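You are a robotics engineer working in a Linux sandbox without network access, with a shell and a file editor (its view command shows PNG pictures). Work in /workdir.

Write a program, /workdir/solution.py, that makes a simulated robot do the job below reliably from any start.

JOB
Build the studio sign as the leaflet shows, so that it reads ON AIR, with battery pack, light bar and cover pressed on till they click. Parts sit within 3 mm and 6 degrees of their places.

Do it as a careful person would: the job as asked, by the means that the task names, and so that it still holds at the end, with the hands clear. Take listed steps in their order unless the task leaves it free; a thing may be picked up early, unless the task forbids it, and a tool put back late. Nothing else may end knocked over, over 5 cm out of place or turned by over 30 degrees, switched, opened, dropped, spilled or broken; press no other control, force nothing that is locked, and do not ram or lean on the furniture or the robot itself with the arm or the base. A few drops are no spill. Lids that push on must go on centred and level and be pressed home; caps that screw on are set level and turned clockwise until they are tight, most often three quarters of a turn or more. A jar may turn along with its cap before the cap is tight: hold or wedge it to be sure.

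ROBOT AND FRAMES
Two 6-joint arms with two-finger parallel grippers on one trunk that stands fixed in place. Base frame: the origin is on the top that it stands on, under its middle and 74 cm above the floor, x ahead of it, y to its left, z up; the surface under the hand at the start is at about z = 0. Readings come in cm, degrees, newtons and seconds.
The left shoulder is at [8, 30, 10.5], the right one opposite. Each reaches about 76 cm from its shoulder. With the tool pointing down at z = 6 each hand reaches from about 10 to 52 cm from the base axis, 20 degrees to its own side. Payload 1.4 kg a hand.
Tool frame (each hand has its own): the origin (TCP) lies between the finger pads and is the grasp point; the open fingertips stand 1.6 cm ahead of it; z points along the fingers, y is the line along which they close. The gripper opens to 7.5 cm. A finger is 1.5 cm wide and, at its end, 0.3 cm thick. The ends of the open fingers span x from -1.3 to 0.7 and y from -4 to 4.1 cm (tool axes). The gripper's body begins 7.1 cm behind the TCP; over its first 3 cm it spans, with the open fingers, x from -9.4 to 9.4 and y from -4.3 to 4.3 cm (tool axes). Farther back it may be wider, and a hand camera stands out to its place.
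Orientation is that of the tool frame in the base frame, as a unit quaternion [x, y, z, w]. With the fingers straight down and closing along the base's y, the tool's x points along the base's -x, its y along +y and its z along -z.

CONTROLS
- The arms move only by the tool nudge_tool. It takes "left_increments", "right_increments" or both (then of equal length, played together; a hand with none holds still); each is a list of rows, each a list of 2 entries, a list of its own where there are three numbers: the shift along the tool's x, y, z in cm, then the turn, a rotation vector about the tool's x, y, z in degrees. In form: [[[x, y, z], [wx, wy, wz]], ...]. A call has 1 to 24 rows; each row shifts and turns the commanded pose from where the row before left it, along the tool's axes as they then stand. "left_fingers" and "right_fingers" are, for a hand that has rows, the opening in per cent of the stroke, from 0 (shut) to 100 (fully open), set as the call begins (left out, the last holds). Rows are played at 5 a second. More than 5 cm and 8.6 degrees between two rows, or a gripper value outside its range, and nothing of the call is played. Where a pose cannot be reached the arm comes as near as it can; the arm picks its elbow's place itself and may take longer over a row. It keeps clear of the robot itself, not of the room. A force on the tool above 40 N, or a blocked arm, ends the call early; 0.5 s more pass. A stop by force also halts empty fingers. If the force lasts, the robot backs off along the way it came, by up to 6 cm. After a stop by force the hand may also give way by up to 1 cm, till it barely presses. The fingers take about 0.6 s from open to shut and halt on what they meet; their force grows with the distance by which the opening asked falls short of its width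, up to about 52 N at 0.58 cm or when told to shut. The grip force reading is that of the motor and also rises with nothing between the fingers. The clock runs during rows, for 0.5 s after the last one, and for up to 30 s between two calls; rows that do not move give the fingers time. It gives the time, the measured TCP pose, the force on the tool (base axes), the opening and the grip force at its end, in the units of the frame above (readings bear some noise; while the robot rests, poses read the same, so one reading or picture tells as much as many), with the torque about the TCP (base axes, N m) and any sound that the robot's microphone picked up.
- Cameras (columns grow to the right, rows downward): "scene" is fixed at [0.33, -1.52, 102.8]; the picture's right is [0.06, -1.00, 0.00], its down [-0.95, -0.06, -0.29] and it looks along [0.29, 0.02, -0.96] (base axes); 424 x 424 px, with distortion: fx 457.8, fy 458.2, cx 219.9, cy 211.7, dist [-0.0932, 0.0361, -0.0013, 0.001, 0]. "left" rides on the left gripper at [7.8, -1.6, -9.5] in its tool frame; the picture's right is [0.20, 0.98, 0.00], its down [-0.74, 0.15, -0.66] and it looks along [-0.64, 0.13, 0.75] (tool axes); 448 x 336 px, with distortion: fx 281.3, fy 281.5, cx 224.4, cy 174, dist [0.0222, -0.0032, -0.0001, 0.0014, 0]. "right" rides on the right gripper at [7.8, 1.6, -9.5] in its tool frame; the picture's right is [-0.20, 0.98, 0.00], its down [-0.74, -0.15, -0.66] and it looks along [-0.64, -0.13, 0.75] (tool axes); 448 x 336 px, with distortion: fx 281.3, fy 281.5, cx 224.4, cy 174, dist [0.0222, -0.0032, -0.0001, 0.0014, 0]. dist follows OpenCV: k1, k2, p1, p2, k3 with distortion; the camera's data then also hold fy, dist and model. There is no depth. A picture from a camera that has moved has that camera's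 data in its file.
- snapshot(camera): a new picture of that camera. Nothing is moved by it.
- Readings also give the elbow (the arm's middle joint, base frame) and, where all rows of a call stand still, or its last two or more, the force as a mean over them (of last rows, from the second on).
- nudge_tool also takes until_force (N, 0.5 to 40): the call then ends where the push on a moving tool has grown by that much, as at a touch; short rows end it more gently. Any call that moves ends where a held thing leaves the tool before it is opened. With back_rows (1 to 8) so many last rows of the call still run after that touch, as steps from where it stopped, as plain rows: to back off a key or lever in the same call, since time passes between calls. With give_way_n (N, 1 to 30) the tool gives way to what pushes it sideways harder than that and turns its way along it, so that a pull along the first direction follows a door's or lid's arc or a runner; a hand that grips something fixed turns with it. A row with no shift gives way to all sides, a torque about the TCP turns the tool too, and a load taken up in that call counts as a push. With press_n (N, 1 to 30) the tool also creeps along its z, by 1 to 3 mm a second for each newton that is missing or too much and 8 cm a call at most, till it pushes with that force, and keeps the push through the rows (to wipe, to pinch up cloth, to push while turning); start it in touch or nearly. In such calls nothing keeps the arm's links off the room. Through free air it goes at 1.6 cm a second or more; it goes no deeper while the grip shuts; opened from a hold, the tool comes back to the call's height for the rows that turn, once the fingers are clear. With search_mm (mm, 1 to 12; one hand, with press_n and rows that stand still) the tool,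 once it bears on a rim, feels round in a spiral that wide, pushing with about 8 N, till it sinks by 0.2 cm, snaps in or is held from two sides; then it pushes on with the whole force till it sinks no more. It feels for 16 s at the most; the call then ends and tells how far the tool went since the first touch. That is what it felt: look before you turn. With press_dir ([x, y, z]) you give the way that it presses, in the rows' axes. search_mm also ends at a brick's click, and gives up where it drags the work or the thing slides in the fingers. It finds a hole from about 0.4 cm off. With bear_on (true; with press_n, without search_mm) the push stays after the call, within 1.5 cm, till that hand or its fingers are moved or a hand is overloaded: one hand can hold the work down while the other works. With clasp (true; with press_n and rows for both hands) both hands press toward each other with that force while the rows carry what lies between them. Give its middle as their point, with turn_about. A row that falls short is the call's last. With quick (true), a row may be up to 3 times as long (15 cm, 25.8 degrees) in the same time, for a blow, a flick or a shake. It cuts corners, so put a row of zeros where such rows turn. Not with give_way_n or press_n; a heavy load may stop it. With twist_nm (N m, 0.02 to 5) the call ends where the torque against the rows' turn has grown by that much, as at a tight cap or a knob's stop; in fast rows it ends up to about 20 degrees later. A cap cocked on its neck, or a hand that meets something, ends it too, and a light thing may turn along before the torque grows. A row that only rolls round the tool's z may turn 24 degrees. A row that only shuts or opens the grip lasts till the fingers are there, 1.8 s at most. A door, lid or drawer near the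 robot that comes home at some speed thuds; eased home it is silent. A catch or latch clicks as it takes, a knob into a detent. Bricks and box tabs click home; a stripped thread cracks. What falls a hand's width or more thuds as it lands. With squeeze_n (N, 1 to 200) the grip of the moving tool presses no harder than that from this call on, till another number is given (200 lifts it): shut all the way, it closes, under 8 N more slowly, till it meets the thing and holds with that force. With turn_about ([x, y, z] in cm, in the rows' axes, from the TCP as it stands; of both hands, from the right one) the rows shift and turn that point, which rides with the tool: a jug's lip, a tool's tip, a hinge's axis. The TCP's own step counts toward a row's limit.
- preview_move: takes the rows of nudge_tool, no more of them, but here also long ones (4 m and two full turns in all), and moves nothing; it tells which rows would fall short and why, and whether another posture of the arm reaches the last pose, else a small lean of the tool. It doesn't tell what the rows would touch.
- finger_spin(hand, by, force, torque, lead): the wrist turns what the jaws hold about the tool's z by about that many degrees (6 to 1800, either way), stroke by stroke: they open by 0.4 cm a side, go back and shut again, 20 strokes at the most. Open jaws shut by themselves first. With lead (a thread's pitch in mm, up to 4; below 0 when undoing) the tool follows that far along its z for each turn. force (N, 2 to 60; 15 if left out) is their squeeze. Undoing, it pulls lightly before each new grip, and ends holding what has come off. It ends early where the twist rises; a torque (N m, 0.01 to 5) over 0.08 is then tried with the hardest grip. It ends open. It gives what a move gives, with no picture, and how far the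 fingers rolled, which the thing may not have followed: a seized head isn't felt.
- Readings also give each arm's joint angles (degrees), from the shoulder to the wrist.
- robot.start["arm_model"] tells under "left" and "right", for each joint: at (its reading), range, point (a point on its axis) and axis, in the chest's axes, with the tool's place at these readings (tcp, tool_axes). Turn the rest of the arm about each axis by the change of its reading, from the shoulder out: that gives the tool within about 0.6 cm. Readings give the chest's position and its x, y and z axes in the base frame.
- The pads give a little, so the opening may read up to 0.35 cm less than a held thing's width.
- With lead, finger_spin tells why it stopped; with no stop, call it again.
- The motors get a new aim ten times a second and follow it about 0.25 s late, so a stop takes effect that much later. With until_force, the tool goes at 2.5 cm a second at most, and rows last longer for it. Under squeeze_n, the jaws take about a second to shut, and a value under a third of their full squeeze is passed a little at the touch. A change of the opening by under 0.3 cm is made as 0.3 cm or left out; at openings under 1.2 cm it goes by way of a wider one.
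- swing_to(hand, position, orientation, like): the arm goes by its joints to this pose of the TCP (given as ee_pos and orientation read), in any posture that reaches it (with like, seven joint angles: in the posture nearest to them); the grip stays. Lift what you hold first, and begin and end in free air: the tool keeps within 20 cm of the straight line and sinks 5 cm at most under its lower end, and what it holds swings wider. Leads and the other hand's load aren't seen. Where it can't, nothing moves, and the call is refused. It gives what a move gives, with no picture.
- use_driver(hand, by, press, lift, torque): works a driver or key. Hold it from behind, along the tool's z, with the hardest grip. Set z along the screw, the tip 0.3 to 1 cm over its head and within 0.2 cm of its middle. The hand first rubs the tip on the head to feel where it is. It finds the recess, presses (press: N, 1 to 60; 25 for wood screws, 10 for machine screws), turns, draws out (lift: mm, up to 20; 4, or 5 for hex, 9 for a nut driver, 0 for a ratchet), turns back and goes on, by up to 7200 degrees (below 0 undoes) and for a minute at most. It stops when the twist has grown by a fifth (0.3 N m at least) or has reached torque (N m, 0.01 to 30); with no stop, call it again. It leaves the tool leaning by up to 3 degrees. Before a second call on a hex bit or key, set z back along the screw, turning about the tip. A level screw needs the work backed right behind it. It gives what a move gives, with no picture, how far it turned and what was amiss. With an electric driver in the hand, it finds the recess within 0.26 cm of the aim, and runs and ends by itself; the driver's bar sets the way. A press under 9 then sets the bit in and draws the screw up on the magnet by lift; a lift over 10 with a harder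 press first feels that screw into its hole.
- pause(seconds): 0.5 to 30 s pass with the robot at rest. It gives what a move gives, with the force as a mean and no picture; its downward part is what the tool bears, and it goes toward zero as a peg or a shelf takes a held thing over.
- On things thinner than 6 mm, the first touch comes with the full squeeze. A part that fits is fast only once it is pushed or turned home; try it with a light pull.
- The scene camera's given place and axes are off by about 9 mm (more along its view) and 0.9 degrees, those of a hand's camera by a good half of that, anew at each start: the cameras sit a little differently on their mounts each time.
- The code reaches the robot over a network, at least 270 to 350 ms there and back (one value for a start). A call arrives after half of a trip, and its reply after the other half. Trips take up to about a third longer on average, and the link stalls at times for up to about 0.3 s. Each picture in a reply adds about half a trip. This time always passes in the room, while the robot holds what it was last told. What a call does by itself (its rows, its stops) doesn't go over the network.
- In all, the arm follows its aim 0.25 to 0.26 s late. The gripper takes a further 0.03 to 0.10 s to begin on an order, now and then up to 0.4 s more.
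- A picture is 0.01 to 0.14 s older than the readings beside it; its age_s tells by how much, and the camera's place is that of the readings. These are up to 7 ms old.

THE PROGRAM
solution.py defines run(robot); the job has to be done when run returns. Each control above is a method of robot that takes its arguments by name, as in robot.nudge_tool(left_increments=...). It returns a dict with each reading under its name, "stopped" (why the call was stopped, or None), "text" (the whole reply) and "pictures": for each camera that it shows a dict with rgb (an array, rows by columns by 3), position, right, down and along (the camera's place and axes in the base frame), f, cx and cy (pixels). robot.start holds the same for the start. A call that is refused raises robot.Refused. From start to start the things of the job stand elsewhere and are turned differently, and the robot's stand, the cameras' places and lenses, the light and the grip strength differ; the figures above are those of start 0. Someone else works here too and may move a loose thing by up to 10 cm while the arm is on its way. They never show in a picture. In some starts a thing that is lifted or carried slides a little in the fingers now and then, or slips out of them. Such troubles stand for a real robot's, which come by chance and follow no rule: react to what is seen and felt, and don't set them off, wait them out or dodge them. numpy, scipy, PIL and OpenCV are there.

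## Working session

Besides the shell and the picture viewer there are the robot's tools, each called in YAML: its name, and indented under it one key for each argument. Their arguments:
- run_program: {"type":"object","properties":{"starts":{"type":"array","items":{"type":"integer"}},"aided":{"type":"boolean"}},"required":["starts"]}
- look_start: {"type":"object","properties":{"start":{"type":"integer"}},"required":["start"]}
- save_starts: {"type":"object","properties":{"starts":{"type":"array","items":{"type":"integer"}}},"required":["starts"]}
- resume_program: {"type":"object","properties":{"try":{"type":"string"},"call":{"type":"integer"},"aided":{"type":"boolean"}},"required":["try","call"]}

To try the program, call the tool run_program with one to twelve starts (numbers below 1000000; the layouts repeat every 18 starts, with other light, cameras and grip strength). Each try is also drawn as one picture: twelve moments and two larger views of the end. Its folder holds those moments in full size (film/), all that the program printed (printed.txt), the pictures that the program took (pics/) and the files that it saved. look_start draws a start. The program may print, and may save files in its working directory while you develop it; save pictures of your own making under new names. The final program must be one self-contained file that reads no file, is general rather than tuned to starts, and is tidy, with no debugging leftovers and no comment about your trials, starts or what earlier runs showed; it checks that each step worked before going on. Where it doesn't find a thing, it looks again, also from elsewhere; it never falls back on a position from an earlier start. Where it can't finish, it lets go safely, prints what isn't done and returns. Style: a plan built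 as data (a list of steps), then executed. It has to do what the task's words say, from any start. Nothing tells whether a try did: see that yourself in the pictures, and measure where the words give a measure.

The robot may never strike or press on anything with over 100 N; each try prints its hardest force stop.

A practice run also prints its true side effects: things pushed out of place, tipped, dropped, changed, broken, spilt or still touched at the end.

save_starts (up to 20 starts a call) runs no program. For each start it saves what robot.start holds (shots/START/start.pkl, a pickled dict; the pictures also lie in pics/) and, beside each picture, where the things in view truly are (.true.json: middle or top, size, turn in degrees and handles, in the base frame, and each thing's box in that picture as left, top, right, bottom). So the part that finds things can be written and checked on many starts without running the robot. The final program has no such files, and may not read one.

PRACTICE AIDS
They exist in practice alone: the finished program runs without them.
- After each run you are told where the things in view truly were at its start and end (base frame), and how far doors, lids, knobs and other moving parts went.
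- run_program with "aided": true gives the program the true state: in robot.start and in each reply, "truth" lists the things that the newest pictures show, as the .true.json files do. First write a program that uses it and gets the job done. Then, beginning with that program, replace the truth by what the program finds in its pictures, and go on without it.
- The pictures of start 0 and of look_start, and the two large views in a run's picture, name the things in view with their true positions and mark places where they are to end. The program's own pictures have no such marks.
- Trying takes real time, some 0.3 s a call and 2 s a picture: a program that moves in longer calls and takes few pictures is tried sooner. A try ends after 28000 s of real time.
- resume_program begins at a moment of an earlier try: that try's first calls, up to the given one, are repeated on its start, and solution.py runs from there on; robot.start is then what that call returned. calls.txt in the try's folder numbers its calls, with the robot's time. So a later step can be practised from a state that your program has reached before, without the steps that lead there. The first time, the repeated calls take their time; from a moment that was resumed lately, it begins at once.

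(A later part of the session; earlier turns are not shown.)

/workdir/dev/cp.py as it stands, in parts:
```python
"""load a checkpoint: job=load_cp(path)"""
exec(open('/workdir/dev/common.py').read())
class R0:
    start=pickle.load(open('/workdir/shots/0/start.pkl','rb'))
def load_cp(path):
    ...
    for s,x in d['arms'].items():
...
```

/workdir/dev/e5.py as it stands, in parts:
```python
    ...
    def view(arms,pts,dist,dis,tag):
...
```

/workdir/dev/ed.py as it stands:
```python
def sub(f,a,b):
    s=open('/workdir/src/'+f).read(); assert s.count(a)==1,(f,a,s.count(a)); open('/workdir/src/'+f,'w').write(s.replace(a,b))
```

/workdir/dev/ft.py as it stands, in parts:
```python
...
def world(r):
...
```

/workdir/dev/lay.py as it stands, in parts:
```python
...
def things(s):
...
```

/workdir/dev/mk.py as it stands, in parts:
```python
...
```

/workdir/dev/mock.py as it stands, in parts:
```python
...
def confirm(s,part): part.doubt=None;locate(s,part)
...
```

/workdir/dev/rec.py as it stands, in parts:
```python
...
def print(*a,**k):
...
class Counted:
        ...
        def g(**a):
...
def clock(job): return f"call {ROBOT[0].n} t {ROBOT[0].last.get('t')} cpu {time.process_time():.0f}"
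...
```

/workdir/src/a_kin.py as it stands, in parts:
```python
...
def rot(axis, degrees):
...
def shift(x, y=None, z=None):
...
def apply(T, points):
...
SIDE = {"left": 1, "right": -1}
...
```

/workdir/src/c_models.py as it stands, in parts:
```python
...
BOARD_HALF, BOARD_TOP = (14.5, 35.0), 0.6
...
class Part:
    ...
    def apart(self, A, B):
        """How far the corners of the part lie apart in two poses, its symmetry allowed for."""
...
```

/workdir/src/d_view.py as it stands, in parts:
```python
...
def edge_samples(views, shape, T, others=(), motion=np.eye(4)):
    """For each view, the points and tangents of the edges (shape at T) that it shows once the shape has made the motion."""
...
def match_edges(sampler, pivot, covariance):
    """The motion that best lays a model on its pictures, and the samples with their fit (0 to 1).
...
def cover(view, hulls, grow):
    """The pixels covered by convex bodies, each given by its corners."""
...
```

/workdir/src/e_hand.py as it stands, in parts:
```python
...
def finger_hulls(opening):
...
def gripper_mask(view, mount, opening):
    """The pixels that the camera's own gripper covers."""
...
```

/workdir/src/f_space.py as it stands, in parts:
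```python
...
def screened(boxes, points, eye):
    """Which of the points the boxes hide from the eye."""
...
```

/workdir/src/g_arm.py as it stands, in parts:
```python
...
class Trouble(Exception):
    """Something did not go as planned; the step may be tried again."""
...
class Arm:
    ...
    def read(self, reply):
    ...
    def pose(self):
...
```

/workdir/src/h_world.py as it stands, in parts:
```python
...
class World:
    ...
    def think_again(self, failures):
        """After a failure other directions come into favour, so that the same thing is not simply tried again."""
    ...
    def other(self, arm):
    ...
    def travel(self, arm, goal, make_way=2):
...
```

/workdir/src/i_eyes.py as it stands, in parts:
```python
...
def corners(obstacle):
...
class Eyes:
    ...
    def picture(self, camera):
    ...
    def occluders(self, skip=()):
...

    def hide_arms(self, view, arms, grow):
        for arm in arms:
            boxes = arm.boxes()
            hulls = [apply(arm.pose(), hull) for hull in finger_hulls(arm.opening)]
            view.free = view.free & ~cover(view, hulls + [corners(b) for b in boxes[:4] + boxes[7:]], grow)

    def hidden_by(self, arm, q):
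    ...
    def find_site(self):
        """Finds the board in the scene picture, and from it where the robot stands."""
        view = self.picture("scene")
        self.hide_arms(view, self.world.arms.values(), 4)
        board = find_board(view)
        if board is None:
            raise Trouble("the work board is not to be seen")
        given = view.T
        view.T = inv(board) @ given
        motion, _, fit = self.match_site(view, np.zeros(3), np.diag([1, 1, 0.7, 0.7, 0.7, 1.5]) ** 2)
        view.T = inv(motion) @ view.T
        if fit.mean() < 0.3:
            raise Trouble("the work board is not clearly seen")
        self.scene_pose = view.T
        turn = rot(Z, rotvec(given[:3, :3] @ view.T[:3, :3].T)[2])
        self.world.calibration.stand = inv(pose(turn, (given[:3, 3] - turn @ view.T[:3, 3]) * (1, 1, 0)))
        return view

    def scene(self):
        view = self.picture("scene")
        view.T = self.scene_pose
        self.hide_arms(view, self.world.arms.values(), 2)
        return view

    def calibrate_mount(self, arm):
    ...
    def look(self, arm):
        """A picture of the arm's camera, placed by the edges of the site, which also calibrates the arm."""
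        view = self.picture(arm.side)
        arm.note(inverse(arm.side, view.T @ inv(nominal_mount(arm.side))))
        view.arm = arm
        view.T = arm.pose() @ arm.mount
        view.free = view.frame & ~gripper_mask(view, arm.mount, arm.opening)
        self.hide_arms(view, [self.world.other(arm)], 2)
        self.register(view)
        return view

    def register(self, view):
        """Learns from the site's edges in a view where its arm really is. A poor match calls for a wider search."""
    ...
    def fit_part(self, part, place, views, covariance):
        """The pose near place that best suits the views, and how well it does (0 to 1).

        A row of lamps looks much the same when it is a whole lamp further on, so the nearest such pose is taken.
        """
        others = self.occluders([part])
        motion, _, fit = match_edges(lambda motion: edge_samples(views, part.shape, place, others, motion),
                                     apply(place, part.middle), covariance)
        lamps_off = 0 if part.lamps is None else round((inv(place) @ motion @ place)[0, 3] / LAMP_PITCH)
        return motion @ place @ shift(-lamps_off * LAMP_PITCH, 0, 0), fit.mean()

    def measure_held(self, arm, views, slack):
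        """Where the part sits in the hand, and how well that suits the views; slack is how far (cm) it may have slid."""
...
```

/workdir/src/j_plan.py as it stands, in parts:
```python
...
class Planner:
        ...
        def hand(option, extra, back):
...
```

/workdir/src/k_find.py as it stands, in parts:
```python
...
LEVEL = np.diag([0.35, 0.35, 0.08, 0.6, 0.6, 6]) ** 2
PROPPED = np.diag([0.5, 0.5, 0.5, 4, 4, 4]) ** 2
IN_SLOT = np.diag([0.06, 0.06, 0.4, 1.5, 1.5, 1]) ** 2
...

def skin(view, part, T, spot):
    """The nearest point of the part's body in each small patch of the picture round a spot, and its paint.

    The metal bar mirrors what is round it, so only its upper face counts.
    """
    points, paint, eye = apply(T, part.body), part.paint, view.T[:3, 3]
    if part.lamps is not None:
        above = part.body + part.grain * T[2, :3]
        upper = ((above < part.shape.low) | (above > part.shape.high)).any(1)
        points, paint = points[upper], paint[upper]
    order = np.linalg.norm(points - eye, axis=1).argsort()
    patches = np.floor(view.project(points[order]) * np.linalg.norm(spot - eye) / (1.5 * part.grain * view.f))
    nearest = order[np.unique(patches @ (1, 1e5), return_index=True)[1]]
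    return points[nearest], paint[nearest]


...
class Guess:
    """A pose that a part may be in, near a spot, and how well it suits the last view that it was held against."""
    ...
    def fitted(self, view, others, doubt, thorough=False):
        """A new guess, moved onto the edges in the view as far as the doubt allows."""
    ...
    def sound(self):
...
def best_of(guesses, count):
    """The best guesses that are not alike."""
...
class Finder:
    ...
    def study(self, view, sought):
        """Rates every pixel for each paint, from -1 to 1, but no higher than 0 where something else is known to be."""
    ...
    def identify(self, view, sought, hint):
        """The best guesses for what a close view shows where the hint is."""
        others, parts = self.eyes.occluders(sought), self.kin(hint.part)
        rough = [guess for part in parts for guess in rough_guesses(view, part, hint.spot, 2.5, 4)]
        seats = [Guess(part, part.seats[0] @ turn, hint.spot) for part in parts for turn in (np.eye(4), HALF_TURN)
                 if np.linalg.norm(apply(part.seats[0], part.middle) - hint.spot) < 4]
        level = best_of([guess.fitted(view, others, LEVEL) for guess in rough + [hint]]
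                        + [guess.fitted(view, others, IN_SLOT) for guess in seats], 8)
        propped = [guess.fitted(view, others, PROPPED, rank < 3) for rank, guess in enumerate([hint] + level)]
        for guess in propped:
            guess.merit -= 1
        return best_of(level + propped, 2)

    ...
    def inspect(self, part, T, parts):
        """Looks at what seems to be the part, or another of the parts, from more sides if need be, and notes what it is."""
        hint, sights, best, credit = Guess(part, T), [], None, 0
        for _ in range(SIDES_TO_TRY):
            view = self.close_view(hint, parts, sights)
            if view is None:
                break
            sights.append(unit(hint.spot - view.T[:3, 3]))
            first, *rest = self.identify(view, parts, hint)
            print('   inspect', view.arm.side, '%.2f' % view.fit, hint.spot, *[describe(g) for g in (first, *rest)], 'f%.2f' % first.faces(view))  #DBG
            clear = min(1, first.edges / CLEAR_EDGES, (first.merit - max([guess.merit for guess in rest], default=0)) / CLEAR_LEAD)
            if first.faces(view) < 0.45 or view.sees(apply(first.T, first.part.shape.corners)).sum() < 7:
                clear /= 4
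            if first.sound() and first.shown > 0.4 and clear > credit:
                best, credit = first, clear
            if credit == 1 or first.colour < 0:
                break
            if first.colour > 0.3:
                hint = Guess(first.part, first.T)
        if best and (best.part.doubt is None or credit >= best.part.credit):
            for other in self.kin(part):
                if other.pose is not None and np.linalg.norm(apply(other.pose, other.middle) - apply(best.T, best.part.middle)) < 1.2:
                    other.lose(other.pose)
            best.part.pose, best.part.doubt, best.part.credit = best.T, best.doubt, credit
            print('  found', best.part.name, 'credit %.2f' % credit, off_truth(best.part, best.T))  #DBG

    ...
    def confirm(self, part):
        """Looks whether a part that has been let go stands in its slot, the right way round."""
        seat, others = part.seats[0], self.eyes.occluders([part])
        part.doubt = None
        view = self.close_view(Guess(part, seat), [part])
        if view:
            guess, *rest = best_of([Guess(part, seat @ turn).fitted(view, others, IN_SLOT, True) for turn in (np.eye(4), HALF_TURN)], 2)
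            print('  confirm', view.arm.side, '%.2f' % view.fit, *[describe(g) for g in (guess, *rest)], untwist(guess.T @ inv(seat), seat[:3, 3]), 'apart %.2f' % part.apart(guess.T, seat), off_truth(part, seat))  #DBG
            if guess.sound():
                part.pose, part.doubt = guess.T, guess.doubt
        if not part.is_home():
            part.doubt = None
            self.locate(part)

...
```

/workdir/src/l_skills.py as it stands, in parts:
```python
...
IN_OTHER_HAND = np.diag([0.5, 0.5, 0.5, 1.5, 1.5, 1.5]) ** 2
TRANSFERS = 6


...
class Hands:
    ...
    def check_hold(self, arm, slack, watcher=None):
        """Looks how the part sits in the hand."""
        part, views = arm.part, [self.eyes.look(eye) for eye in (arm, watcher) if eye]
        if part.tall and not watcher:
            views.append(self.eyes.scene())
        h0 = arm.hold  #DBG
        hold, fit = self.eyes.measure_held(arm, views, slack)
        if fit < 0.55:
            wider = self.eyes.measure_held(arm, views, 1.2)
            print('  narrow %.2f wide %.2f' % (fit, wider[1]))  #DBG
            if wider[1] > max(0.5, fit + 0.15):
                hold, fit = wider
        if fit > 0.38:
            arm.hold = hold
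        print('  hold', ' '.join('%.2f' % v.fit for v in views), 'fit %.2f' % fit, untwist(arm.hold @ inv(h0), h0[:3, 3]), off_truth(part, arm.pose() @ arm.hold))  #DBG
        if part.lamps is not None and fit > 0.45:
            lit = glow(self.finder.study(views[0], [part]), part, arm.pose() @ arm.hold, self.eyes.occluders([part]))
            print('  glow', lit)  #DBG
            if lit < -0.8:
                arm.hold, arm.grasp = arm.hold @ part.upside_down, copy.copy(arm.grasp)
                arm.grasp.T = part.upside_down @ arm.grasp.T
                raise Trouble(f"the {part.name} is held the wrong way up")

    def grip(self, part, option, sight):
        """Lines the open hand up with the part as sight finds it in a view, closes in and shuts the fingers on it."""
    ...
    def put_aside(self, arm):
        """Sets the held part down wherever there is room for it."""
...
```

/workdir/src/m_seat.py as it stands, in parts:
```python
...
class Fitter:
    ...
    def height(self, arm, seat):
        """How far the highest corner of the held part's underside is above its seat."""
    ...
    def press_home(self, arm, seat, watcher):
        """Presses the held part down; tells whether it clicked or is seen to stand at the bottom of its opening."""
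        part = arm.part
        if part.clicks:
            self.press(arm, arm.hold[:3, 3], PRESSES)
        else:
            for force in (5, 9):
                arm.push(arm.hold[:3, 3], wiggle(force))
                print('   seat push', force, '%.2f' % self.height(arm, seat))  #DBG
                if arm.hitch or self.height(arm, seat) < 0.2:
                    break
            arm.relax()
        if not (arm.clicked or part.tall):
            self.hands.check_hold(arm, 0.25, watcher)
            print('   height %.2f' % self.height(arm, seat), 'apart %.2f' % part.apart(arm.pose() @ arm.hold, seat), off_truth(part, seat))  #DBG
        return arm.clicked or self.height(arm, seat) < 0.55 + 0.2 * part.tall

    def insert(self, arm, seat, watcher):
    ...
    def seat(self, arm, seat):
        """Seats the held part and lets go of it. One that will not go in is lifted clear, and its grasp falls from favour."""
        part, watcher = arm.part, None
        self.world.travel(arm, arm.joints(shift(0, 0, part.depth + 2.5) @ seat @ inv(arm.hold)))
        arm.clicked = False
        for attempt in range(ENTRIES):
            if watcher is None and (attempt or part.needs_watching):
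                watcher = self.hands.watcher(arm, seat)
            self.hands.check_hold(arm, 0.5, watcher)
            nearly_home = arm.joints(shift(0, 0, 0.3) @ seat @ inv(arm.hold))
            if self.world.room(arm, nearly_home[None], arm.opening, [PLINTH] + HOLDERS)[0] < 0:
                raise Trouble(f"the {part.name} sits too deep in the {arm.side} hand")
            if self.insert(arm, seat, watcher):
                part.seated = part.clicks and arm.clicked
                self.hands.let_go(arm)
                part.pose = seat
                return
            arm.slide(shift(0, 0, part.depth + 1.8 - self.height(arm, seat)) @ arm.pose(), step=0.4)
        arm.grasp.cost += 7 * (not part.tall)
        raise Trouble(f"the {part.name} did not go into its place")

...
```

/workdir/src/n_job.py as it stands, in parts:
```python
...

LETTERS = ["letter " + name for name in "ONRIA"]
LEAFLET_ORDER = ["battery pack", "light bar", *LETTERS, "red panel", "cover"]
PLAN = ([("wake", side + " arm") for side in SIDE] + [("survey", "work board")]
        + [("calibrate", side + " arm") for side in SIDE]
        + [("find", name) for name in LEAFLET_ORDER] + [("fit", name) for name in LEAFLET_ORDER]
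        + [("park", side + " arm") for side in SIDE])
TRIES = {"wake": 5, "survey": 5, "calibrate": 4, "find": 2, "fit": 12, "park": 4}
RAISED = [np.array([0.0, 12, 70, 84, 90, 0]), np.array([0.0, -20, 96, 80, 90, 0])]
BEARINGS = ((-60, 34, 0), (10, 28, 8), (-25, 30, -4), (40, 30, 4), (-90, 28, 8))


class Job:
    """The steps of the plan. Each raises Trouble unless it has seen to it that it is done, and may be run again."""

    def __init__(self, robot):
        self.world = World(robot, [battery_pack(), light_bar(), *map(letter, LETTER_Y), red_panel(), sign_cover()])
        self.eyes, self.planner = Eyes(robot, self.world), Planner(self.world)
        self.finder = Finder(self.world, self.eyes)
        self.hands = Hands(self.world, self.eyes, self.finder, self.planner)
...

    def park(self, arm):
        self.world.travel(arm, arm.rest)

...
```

```bash
cd /workdir; cat > /tmp/e1.py <<'E'
exec(open('/workdir/dev/ed.py').read())
# 2: depth-aware masking
sub('i_eyes.py','''    def hide_arms(self, view, arms, grow):
        for arm in arms:
            boxes = arm.boxes()
            hulls = [apply(arm.pose(), hull) for hull in finger_hulls(arm.opening)]
            view.free = view.free & ~cover(view, hulls + [corners(b) for b in boxes[:4] + boxes[7:]], grow)
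''','''    def hide_arms(self, view, grow=2, subject=None):
        """Masks the arms in a view; given the points of a subject, only those links that stand before it."""
        view.free, view.ridge_maps = view.frame, {}
        for arm in self.world.arms.values():
            if arm is not view.arm:
                boxes = arm.boxes()
                hulls = [apply(arm.pose(), hull) for hull in finger_hulls(arm.opening)] + [
                    corners(b) for b in boxes[:4] + boxes[7:] if subject is None or screened([b], subject, view.T[:3, 3]).any()]
                view.free = view.free & ~cover(view, hulls, grow)
        return view
''')
sub('i_eyes.py','''        view = self.picture("scene")
        self.hide_arms(view, self.world.arms.values(), 4)
''','''        view = self.hide_arms(self.picture("scene"), 4)
''')
sub('i_eyes.py','''        self.hide_arms(view, self.world.arms.values(), 2)
        return view
''','''        return self.hide_arms(view)
''')
sub('i_eyes.py','''        view.free = view.frame & ~gripper_mask(view, arm.mount, arm.opening)
        self.hide_arms(view, [self.world.other(arm)], 2)
        self.register(view)
''','''        view.frame = view.frame & ~gripper_mask(view, arm.mount, arm.opening)
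        self.register(self.hide_arms(view))
''')
sub('i_eyes.py','''        others = self.occluders([part])
        motion, _, fit = match_edges(lambda motion: edge_samples(views, part.shape, place, others, motion),''','''        others = self.occluders([part])
        views = [self.hide_arms(view, subject=apply(place, part.shape.points)) for view in views]
        motion, _, fit = match_edges(lambda motion: edge_samples(views, part.shape, place, others, motion),''')
# 3: check_hold
sub('l_skills.py','''        """Looks how the part sits in the hand."""''','''        """Looks how the part sits in the hand; tells whether it is clearly seen there."""''')
sub('l_skills.py','''        if fit < 0.55:
            wider = self.eyes.measure_held(arm, views, 1.2)
            print('  narrow %.2f wide %.2f' % (fit, wider[1]))  #DBG
            if wider[1] > max(0.5, fit + 0.15):
                hold, fit = wider
        if fit > 0.38:
''','''        if fit < 0.5:
            wider = self.eyes.measure_held(arm, views, slack + 0.4)
            print('  narrow %.2f wide %.2f' % (fit, wider[1]))  #DBG
            if wider[1] > max(0.58, fit + 0.2):
                hold, fit = wider
        if fit > HOLD_SEEN:
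''')
sub('l_skills.py','''                raise Trouble(f"the {part.name} is held the wrong way up")
''','''                raise Trouble(f"the {part.name} is held the wrong way up")
        return fit > HOLD_SEEN
''')
sub('l_skills.py','TRANSFERS = 6\n','TRANSFERS, HOLD_SEEN = 6, 0.41\n')
sub('m_seat.py','''            self.hands.check_hold(arm, 0.5, watcher)
            nearly_home''','''            if not self.hands.check_hold(arm, 0.5, watcher):
                if attempt == 0:
                    continue
                if not part.tall:
                    self.hands.put_aside(arm)
                    raise Trouble(f"the {part.name} was not held as planned")
            nearly_home''')
# 4: press_home
sub('m_seat.py','''        return arm.clicked or self.height(arm, seat) < 0.55 + 0.2 * part.tall
''','''        return arm.clicked or (self.height(arm, seat) < 0.55 + 0.2 * part.tall
                               and (part.long or part.apart(arm.pose() @ arm.hold, seat) < 0.9))
''')
# 1: ground clamp
sub('k_find.py','''def skin(view''','''def unsunk(part, T):
    """The pose, raised if it has the part sunk into the table or the board."""
    points = apply(T, part.shape.points)
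    floor = BOARD_TOP * (np.abs(points[:, :2]) + 0.5 < BOARD_HALF).all(1)
    return shift(0, 0, max(0, (floor - points[:, 2]).max() - 0.1)) @ T


def skin(view''')
sub('k_find.py','best.part.pose, best.part.doubt, best.part.credit = best.T, best.doubt, credit','best.part.pose, best.part.doubt, best.part.credit = unsunk(best.part, best.T), best.doubt, credit')
E
python3 /tmp/e1.py; grep -h " height " runs/0[34]*/log.txt | awk '{print $3, $5}' | sort -k2 -n | tail -25; grep -h " height " runs/0[34]*/log.txt | awk '{print $3, $5}' | sort -k1 -g | head -5
```

```text
0.39 0.40
0.37 0.41
0.41 0.41
0.21 0.42
0.23 0.42
0.40 0.42
0.42 0.42
0.40 0.43
0.41 0.44
0.21 0.46
0.36 0.46
0.43 0.46
0.18 0.48
0.28 0.48
-0.36 0.50
0.27 0.54
0.48 0.60
0.63 0.67
0.66 0.72
0.28 0.78
0.80 0.83
-0.61 0.92
-0.18 1.00
-0.66 1.56
-0.68 2.81
-0.68 2.81
-0.66 1.56
-0.61 0.92
-0.36 0.50
-0.28 0.40
```

```bash
cd /workdir; grep -B4 -A3 -E " height .* apart (0\.78|0\.92|1\.00|1\.56)" runs/0[34]*/log.txt | cut -c1-230
```

```text
runs/031_start117/log.txt-v061   entered True 565.8 truth[0.02 0.   0.01] y-90 t0
runs/031_start117/log.txt-v061    seat push 5 0.17
runs/031_start117/log.txt-v062   narrow 0.52 wide 0.72
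runs/031_start117/log.txt-v062   hold 0.78 fit 0.72 [ 1.08  0.03  0.61 -0.22 -2.89 -0.07] truth[ 0.02 -1.19  0.76] y-90 t0
runs/031_start117/log.txt:v062    height -0.66 apart 1.56 truth[0.02 0.   0.01] y-90 t0
runs/031_start117/log.txt-v063   confirm left 0.71 | N up[ 0.   -0.01  1.  ] m11.0 e0.74 c1.00 s0.87 | N up[0. 0. 1.] m2.3 e0.47 c0.24 s0.84 [-0.06  0.06  0.07 -0.06  0.52 -0.18] apart 0.12 truth[0.02 0.   0.01] y-90 t0
runs/031_start117/log.txt-v063 == fit letter R call 271 t None cpu 62
runs/031_start117/log.txt-v064  pick left hand over 11.4 3.3 [ 0.    0.97 -0.26] 581.0
--
runs/040_start110/log.txt-v060   entered True 564.3 truth[-0.07  0.1   0.01] y-90 t1
runs/040_start110/log.txt-v060    seat push 5 -0.01
runs/040_start110/log.txt-v061   narrow 0.54 wide 0.57
runs/040_start110/log.txt-v061   hold 0.70 fit 0.54 [ 0.62  0.06  0.26 -0.29 -1.88  0.06] truth[-0.04 -0.71  0.27] y-90 t2
runs/040_start110/log.txt:v061    height -0.18 apart 1.00 truth[-0.07  0.1   0.01] y-90 t2
runs/040_start110/log.txt-v062   confirm right 0.81 | N up[ 0.   -0.01  1.  ] m12.6 e0.82 c1.00 s0.89 | N up[ 0.01 -0.02  1.  ] m6.6 e0.57 c0.64 s0.89 [-0.08  0.02  0.04 -0.05  0.52  0.5 ] apart 0.10 truth[0.02 0.   0.01] y-90 t0
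runs/040_start110/log.txt-v062 == fit letter R call 265 t None cpu 69
runs/040_start110/log.txt-v063  pick left set down 8.9 1.15 [ 0.26  0.   -0.97] 581.7
--
runs/041_start303/log.txt-v070      dip [-0.06  0.06] [-0.2   0.07 -0.54 -0.2   0.08 -0.53]
runs/041_start303/log.txt-v070   entered True 744.0 truth[ 0.02 -0.1   0.51] y-91 t1
runs/041_start303/log.txt-v070    seat push 5 0.08
runs/041_start303/log.txt-v071   hold 0.80 fit 0.60 [ 0.53  0.02 -0.26  0.04  3.81  0.12] truth[ 0.08  0.43 -0.14] y-91 t1
runs/041_start303/log.txt:v071    height 0.28 apart 0.78 truth[ 0.02 -0.1   0.01] y-91 t1
runs/041_start303/log.txt-v072   confirm right 0.79 | A up[0.   0.01 1.  ] m6.7 e0.71 c0.89 s0.92 [ 0.02 -0.06  0.08 -0.28 -0.29 -0.71] apart 0.11 truth[0.02 0.   0.01] y-91 t0
runs/041_start303/log.txt-v072 == fit red panel call 332 t None cpu 74
runs/041_start303/log.txt-v073  pick right seat 4.4 0.4 [ 0.26  0.   -0.97] 758.7
--
runs/041_start309/log.txt-v069      dip [-0. -0.] [ 0.05 -0.09 -0.61  0.05 -0.1  -0.61]
runs/041_start309/log.txt-v069   entered True 638.2 truth[0.02 0.   0.72] y-90 t1
runs/041_start309/log.txt-v069    seat push 5 -0.16
runs/041_start309/log.txt-v071   hold 0.77 0.66 fit 0.55 [-0.31  0.06  0.65 -0.19 -2.52  0.09] truth[ 0.1  -0.45  0.72] y-90 t1
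runs/041_start309/log.txt:v071    height -0.61 apart 0.92 truth[ 0.02 -0.1   0.02] y-90 t1
runs/041_start309/log.txt-v072   confirm left 0.77 | I up[-0.    0.01  1.  ] m4.2 e0.63 c0.73 s0.91 [-0.01 -0.    0.13  0.05 -0.33  0.05] apart 0.14 truth[0.02 0.   0.02] y-90 t0
runs/041_start309/log.txt-v072 == fit letter A call 292 t None cpu 78
runs/041_start309/log.txt-v073  pick left seat 3.1 1.15 [-0.26  0.   -0.97] 662.7
```

```bash
cd /workdir; cat > /tmp/e2.py <<'E'
exec(open('/workdir/dev/ed.py').read())
sub('m_seat.py','part.apart(arm.pose() @ arm.hold, seat) < 0.9))','part.apart(arm.pose() @ arm.hold, seat) < 1.2))')
sub('k_find.py','''def skin(view''','''def askew(part, angle):
    """The pose, from its seat, of a short part with one end on the floor of its slot and the other on the rim."""
    end = np.sign(angle) * part.shape.high[0]
    return shift(part.depth / math.tan(math.radians(angle)) - end, 0, 0) @ pose(rot(Y, angle)) @ shift(-end, 0, 0)


def skin(view''')
sub('k_find.py','''        level = best_of([guess.fitted(view, others, LEVEL) for guess in rough + [hint]]
                        + [guess.fitted(view, others, IN_SLOT) for guess in seats], 8)
''','''        leaning = [Guess(seat.part, seat.T @ askew(seat.part, angle), hint.spot)
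                   for seat in seats if not seat.part.long for angle in (-29, -21, 21, 29)]
        level = best_of([guess.fitted(view, others, LEVEL) for guess in rough + [hint]]
                        + [guess.fitted(view, others, IN_SLOT) for guess in seats]
                        + [guess.fitted(view, others, PROPPED) for guess in leaning], 8)
''')
s=open('/workdir/src/n_job.py').read()
a=s.index('LETTERS = ');b=s.index('RAISED = ')
s=s[:a]+'''LETTERS = ["letter " + name for name in "ONRIA"]
LEAFLET_ORDER = ["battery pack", "light bar", *LETTERS, "red panel", "cover"]
PLAN = [
    *[("wake", side + " arm") for side in SIDE],
    ("survey", "work board"),
    *[("calibrate", side + " arm") for side in SIDE],
    *[("find", name) for name in LEAFLET_ORDER],
    ("fit", "battery pack"),
    ("fit", "light bar"),
    *[("fit", name) for name in LETTERS],
    *[("check", name) for name in LETTERS],
    ("fit", "red panel"),
    ("fit", "cover"),
    *[("park", side + " arm") for side in SIDE],
]
TRIES = {"wake": 5, "survey": 5, "calibrate": 4, "find": 2, "fit": 12, "check": 5, "park": 4}
MAY_FAIL = ("find", "check", "park")
'''+s[b:]
a=s.index('    def park(self, arm)')
s=s[:a]+'''    def check(self, part):
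        """Looks again at a part that is in, and fits it anew if it has been pushed out since."""
        if part.seated:
            part.seated = False
            self.finder.confirm(part)
        self.fit(part)

    def park(self, arm):
        self.world.travel(arm, arm.rest)

    def clear_hands(self):
        """Puts down what a hand still holds and takes the hands away."""
        for arm in self.world.arms.values():
            with contextlib.suppress(Exception):
                if arm.part is not None:
                    self.hands.put_aside(arm)
                self.park(arm)

    def carry_out(self, action, name):
        """Tries a step until it is done, and tells whether it is."""
        for failures in range(TRIES[action]):
            self.world.think_again(failures)
            try:
                print('==', action, name, clock(self))  #DBG
                getattr(self, action)(self.things.get(name))
                return True
            except Exception as trouble:
                print(f"{action} {name}: {trouble}")
                if not isinstance(trouble, Trouble): print(traceback.format_exc())  #DBG
        if self.world.surroundings:
            self.clear_hands()
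        return False


def run(robot):
    job = Job(robot)
    for action, name in PLAN:
        if not job.carry_out(action, name) and action not in MAY_FAIL:
            break
    undone = [name for name in LEAFLET_ORDER if not job.world.parts[name].seated]
    print("Not done, these are not in place: " + ", ".join(undone) if undone else "The sign is built.")
'''
open('/workdir/src/n_job.py','w').write(s)
E
python3 /tmp/e2.py; grep -h "slipped" runs/0[2-4]*/log.txt | grep -v "in insert" | sed 's/.*: the //' | sed 's/ slipped.*//' | sort | uniq -c; cat dev/common.py; cat dev/mock.py
```

```text
      2 letter R
      1 light bar
import sys,time;sys.path.insert(0,'/workdir/dev')
from mont import *
import os
for f in sorted(os.listdir('/workdir/src')):
    if f[0] in os.environ.get('MODS','abcdefghijklmnopqrstuvwxyz'): exec(open(f'/workdir/src/{f}').read())
from scipy.optimize import least_squares
np.set_printoptions(precision=2,suppress=True,linewidth=200)
def overlay(v,items,s=2,box=None,col=(255,255,0),g=1.3):
    im=(255*np.clip(v.rgb/255,0,1)**(1/g)).astype(np.uint8);im[~v.free]//=2
    x0,y0,x1,y1=box or (0,0,*v.size)
    im=cv2.warpAffine(im,np.array([[s,0,-s*x0],[0,s,-s*y0]],float),(int((x1-x0)*s),int((y1-y0)*s)),flags=cv2.INTER_CUBIC)
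    for k,(sh,T) in enumerate(items):
        i=visible_edges(v,sh,T,[o for j,o in enumerate(items) if j!=k])
        for p in v.project(apply(T,sh.points[i])): cv2.circle(im,tuple(np.rint((p-(x0,y0))*s*4).astype(int)),3 if s<3 else 5,col,-1,cv2.LINE_AA,2)
    return im
def views(run):
    out=[]
    for f in sorted(glob.glob(f'/workdir/runs/{run}/v*.pkl')):
        d=pickle.load(open(f,'rb'));v=View(d['picture'],d.get('side','scene'));v.__dict__.update({k:x for k,x in d.items() if k!='free'})
        v.free=np.unpackbits(d['free'])[:v.size[0]*v.size[1]].reshape(v.size[::-1])>0;out.append(v)
    return out
RUNS=sorted(os.path.basename(d) for d in glob.glob('/workdir/runs/010*'))
"""kinematic stand-in: python3 dev/mock.py starts...  (build first with dev/mk.py)"""
import sys,os,time,pickle,traceback;sys.path.insert(0,'/workdir/dev')
from lay import things
os.makedirs('/tmp/mock%d'%os.getpid(),exist_ok=True);os.chdir('/tmp/mock%d'%os.getpid())
exec(''.join(open('/workdir/src/'+f).read() for f in sorted(os.listdir('/workdir/src')))+open('/workdir/dev/rec.py').read());CPS=[]
VERB=os.environ.get('V');LINE=[]
def print(*a,**k):
    if VERB: _print(*a,**k)
    elif a[0] in(' pick',' move'): LINE.append(f"{a[1][0]}{a[2][:3]}{a[3]:.0f}" if a[0]==' pick' or a[2]!='seat' else f"s{a[3]:.0f}")
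    elif a[0]=='==' and a[1]=='fit': LINE.append('\033[0m|'[4:]+a[2].split()[-1][:3])
    elif len(a)==1 and not str(a[0]).startswith(' '): LINE.append('\n   !'+str(a[0])[-600:]+'\n')
keep=lambda *a,**k:None;checkpoint=keep
Arm.band=lambda s:np.zeros(6);BACKLASH=np.zeros(6)
def truth_poses(part,t,b):
    ce=np.array(t['centre'])-b
    if t['tilt']<45: Rs=[rot(Z,t['yaw']+k) for k in(0,180)]
    else: Rs=[rot(Z,t['yaw']+k)@rot(X,90+s*(t['tilt']-90))@rot(Z,m) for k in(0,180) for m in(0,180) for s in ((1,-1) if t['tilt']>92 else (1,))]
    return [pose(R,ce)@shift(-part.middle) for R in Rs]
class Mock:
    class Refused(Exception): pass
    def __init__(s,n):
        s.start=pickle.load(open(f'/workdir/shots/{n}/start.pkl','rb'));s.truth=list(things(n).values());s.start['truth']=s.truth
        s.T={h:forward(h,np.delete(s.start[h+'_joint angles'],2))[0] for h in SIDE};s.open={h:7.5 for h in SIDE};s.t=0;s.pics=0;s.calls=0;s.width=0
    def reply(s):
        r=dict(t=round(s.t),stopped=None,text='',heard='snap')
        for h,T in s.T.items():
            q=inverse(h,T);assert leeway(q)>-4,(h,q)
            r.update({h+'_joint angles':np.insert(q,2,0),h+'_ee_pos':T[:3,3],h+'_orientation':Rotation.from_matrix(T[:3,:3]).as_quat(),h+'_opening':s.open[h],h+'_force':[0,0,0],h+'_wrist_torque':[0,0,0],h+'_finger_force':0})
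        return r
    def nudge_tool(s,**k):
        s.calls+=1
        for h in SIDE:
            rows=k.get(h+'_increments',[]);assert len(rows)<=24;s.t+=.2*len(rows)+.45
            for a,b in rows: assert np.linalg.norm(a)<=5 and np.linalg.norm(b)<=8.6;s.T[h]=s.T[h]@pose(from_rotvec(b),a)
            if h+'_fingers' in k: s.open[h]=k[h+'_fingers']*.075 or s.width
        return s.reply()
    def snapshot(s,camera): s.pics+=1;s.t+=.3;return dict()
class V0: fit=1
def look(self,arm):
    self.robot.snapshot(camera=arm.side);c=self.world.calibration;c.learn(arm.side,arm.q,arm.pose()[:3,3],np.eye(6)*100,np.zeros(6));return V0()
Eyes.look=look;Eyes.calibrate_mount=lambda s,a:1;Eyes.fit_part=lambda s,p,T,v,c:(T,1)
Eyes.scene=lambda s:V0();glow=lambda *a:0
def B(): return np.array(TRUTH['blue work board']['centre'])*(1,1,0)
def find_site(s): s.world.calibration.stand=shift(-B())
Eyes.find_site=find_site
def find_leaflet(s,v):
    y=TRUTH['studio sign leaflet']['centre'][1]-B()[1] if 'studio sign leaflet' in TRUTH else 0
    s.world.surroundings=NEIGHBOURS+[box((-0.3,y-21.4,0),(15,y+21.4,30),LEAFLET)]
    for part in s.world.parts.values():
        if NAMES[part.name] in TRUTH: P=truth_poses(part,TRUTH[NAMES[part.name]],B());part.pose=P[RNG.integers(len(P))]
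        else: part.pose=part.seats[0];part.seated=True
Finder.find_leaflet=find_leaflet
_grip=Hands.grip
def grip(s,part,option,sight): M.width=option.grasp.width;return _grip(s,part,option,sight)
Hands.grip=grip
def locate(s,part):
    if part.doubt is None:
        if s.close_view(Guess(part,part.pose),[part]) is None: LINE.append('NOVIEW '+part.name)
        part.doubt=LEVEL;part.credit=1
Finder.locate=Finder.confirm=locate;Finder.study=lambda s,v,p:v;Finder.review=lambda s:None;Finder.sight=lambda s,p,v:p.pose
def confirm(s,part): part.doubt=None;locate(s,part)
Finder.confirm=confirm
Fitter.insert=lambda s,arm,seat,w:arm.slide(seat@inv(arm.hold)) or True
TRIES["fit"]=3
if os.environ.get("ST"): Eyes.hidden_by=lambda s,a,q:1.0*(q is FOLDED)
if __name__=='__main__':
  for n in sys.argv[1:]:
    n=int(n);RNG=np.random.default_rng(n);M=Mock(n%18);TRUTH.clear();t=time.time();LINE.clear()
    run(M)
    _print('start',n,'t',round(M.t),'calls',M.calls,'pics',M.pics,'cpu',round(time.time()-t),' '.join(LINE).replace('\n   !The sign is built.\n',''),flush=True)
```

```bash
cd /workdir; export OMP_NUM_THREADS=1 OPENBLAS_NUM_THREADS=1; python3 - <<'E'
exec(open('/workdir/dev/ed.py').read())
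sub('n_job.py','''        if self.world.surroundings:
            self.clear_hands()
''','''        self.clear_hands()
''')
E
cat > /tmp/t1.py <<'E'
exec(open('/workdir/dev/cp.py').read())
job,d=load_cp('/workdir/runs/041_start302/cp_0434.pkl')
V=views('041_start302')
I=job.world.parts['letter I'];A=job.world.parts['letter A']
def describe(g): return f"| {g.part.name.split()[-1]} up{g.T[2,:3].round(2)} m{g.merit:.1f} e{g.edges:.2f} c{g.colour:.2f} s{g.shown:.2f}"
for k in (75,81,126,127,171,220):
    v=job.finder.study(V[k],[I,A])
    t=time.time();r=job.finder.identify(v,[I,A],Guess(I,I.seats[0]))
    print(k,*[describe(g) for g in r],apply(r[0].T,I.middle),round(time.time()-t,1))
E
python3 /tmp/t1.py; (python3 dev/mock.py 0 12 | cut -c1-400)
```

```text
75 | I up[-0.47  0.01  0.88] m7.9 e0.76 c1.00 s0.97 | I up[ 0.    1.   -0.01] m1.0 e0.31 c0.65 s0.84 [-10.18  -5.     5.61] 1.9
81 | I up[ 0.48 -0.    0.88] m8.0 e0.72 c1.00 s0.98 | I up[-0.03  1.    0.01] m0.3 e0.41 c0.49 s0.75 [-10.23  -4.98   5.7 ] 1.7
126 | I up[-0.48  0.    0.88] m8.1 e0.73 c0.99 s0.96 | I up[ 0.01  1.   -0.01] m-0.1 e0.48 c0.07 s0.62 [-10.2   -4.99   5.66] 1.8
127 | I up[0.47 0.   0.88] m13.4 e0.73 c0.84 s0.97 | I up[ 0.    1.   -0.09] m5.1 e0.41 c0.61 s1.00 [-10.01  -5.03   5.78] 1.7
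171 | I up[-0.48  0.    0.88] m8.0 e0.72 c0.97 s0.96 | I up[-0.01  1.    0.02] m-0.4 e0.37 c0.35 s0.88 [-10.21  -4.97   5.67] 1.9
220 | I up[-0.49  0.01  0.87] m6.3 e0.64 c0.97 s0.95 | I up[ 0.03  1.   -0.03] m1.0 e0.42 c0.78 s0.73 [-10.2   -5.04   5.64] 1.8
start 0 t 593 calls 201 pics 53 cpu 22 |pac rsea3 s2 |bar lhan14 lhan12 s6 |O lsea3 s2 |N lsea3 s1 |R lset9 lset8 rsea3 s2 |I lhan15 lhan8 s1 |A lhan15 lhan7 s1 |pan rsea4 s3 |cov rsea3 s2 
start 12 t 587 calls 200 pics 53 cpu 24 |pac rset9 rset7 lsea2 s1 |bar lhan15 lhan12 s6 |O lsea3 s2 |N lhan16 lhan9 s2 |R lset10 lset8 rsea3 s2 |I lsea3 s2 |A lsea4 s2 |pan rsea5 s4 |cov rsea3 s2 
```

```bash
cd /workdir; grep -n -A75 "== fit red panel" runs/041_start305/log.txt | grep -v " rub " | cut -c1-240 | head -70; python3 dev/mk.py; cp -r src src_bak_1415
```

```text
248:v083 == fit red panel call 393 t None cpu 116
249-v084  pick right seat 4.1 0.4 [-0.5   0.   -0.87] 765.9
250-v085    sight 0.99 | panel up[0.   0.07 1.  ] m5.1 e0.71 c-0.22 s0.40 [-0.08  0.6   0.11 -1.02 -0.14 -0.76] truth[ 0.13 -0.21 -0.34] y0 t4
251-v086    sight 0.95 | panel up[0.   0.08 1.  ] m8.6 e0.68 c0.13 s0.37 [-0.04 -0.09 -0.05 -0.59  0.17  0.31] truth[ 0.16 -0.11 -0.28] y0 t4
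252-v086   closed 0.4 0.35 [-0.02 -0.07 -0.02  0.05  0.05 -0.39]
253-v086  move right seat 2.4 [-0.5   0.   -0.87] 969.3
254-v086   seat at call 403
255-v088   hold 0.84 0.57 fit 0.67 [-0.25  0.03  0.45  0.25 -1.03  0.  ] truth[ 0.06 -0.27 -0.15] y90 t2
256-v090   hold 0.83 0.58 fit 0.73 [ 0.07 -0.03  0.05  0.1  -0.05 -0.19] truth[ 0.09 -0.25 -0.07] y91 t6
257-v090      hover [-0.32  0.    0.34 -0.18 -0.03  2.91]
258-v090      touch [-0.36  0.05 -0.14 -0.21  0.01  2.45]
261-v090      hover [-0.3  -0.1  -1.27 -0.19 -0.11  1.  ]
262-v090      touch [-0.13 -0.1  -1.35 -0.09 -0.1   0.06]
267-v090   entered True 1015.6 truth[ 0.12 -0.2   7.35] y90 t2
268-v090    lower 5.5 5.69
269-v090    lower 3 3.17
270-v090    lower 1.5 1.66
271-v090    lower -0.3 0.25
272-v090    seat push 5 0.19
273-v091   confirm left 0.67 | panel up[-0.01 -0.01  1.  ] m7.8 e0.55 c0.31 s0.93 [-0.02  0.02 -0.11  0.29  0.33  0.16] apart 0.18 truth[0.02 0.   0.05] y90 t0
274-v092    inspect left 0.67 [-8.32  0.    6.45] | panel up[ 0. -0.  1.] m8.1 e0.54 c0.35 s0.90 | panel up[-0.04 -0.02  1.  ] m6.6 e0.53 c0.30 s0.94 f0.37
275-v093    inspect left 0.67 [-8.23  0.04  6.45] | panel up[0.01 0.   1.  ] m17.8 e0.49 c0.82 s0.55 | panel up[0.06 0.14 0.99] m10.6 e0.71 c0.23 s0.66 f0.78
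276-v094    inspect left 0.68 [-8.33 -0.01  6.38] | panel up[ 0.02 -0.07  1.  ] m15.7 e0.56 c0.67 s0.67 | panel up[-0.01  0.12  0.99] m9.8 e0.55 c0.33 s0.69 f0.57
277-v094   found red panel credit 1.00 truth[-0.08  0.05  0.17] y90 t0
278-v094 fit red panel: the red panel is not in its place
279:v094 == fit red panel call 444 t None cpu 127
280-v095   gone | panel up[ 0.02 -0.07  1.  ] m-4.1 e0.00 c-0.81 s0.49 truth[-0.08  0.05  0.17] y90 t0
281-v096    inspect left 0.69 [-8.22 -0.05  6.33] | panel up[-0.  0.  1.] m15.6 e0.40 c0.86 s0.68 | panel up[-0.  1. -0.] m9.9 e0.53 c0.48 s0.41 f0.51
282-v097    inspect right 0.72 [-8.32 -0.    6.54] | panel up[0. 0. 1.] m20.0 e0.60 c0.85 s0.70 | panel up[ 0.  1. -0.] m12.0 e0.60 c0.55 s0.41 f0.53
283-v097   found red panel credit 1.00 truth[ 0.02 -0.    0.11] y90 t0
284-v097 == fit cover call 452 t None cpu 130
285-v098  pick right seat 3.0 5.4 [ 0.26  0.   -0.97] 1083.3
286-v099    sight 0.98 | cover up[ 0.   -0.01  1.  ] m31.1 e0.97 c0.99 s0.36 [-0.04  0.06  0.04  0.16 -0.02 -0.11] truth[ 0.05 -0.08 -0.07] y0 t0
287-v100    sight 0.99 | cover up[-0.   -0.01  1.  ] m33.3 e0.98 c1.00 s0.40 [-0.04 -0.01  0.03  0.14  0.08 -0.01] truth[ 0.09 -0.07 -0.1 ] y0 t0
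288-v100   closed 5.4 5.34 [-0.16  0.03  0.02  0.13 -0.89  0.03]
289-v100  move right seat 1.6 [ 0.26  0.   -0.97] 1103.7
290-v100   seat at call 463
291-v102   hold 0.93 0.64 fit 0.82 [ 0.18 -0.01 -0.01  0.12  0.08 -0.43] truth[ 0.04 -0.07 -0.09] y90 t3
292-v104   hold 0.97 0.67 fit 0.83 [-0.01 -0.    0.01  0.1  -0.03 -0.02] truth[ 0.01 -0.09 -0.05] y91 t3
293-v104      hover [-0.06 -0.04  0.35 -0.01 -0.03  1.96]
294-v104      touch [ 0.05 -0.03 -0.13  0.1   0.18  1.5 ]
297-v104      hover [-0.06 -0.1  -0.76 -0.01  0.09  0.75]
298-v104      touch [-0.05 -0.06 -0.75 -0.04  0.11  0.09]
304-v104   entered True 1144.3 truth[ 0.02 -0.1   0.13] y90 t0
305-v104    press 15 False [-8.51 -0.04 10.82] [2.2, 3.4, 16.8]
306-v104     ! 487  ['heard: snap']
307-v104    press 21 True [-8.56 -0.1  10.57] [1.3, 1.8, 21.6]
308-v104 == park left arm call 490 t 1154.0 cpu 134
309-v104 == park right arm call 492 t 1162.7 cpu 134
310-v104 The sign is built.
311-v104 end call 494 t 1170.0 cpu 134
calls []
```

```bash
cd /workdir; python3 - <<'E'
exec(open('/workdir/dev/ed.py').read())
sub('k_find.py','''            if guess.sound():
                part.pose, part.doubt = guess.T, guess.doubt
''','''            if guess.sound() or guess.edges > 0.5 and guess.colour > 0:
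                part.pose, part.doubt = guess.T, guess.doubt
''')
E
python3 dev/mk.py
```

```text
calls []
```

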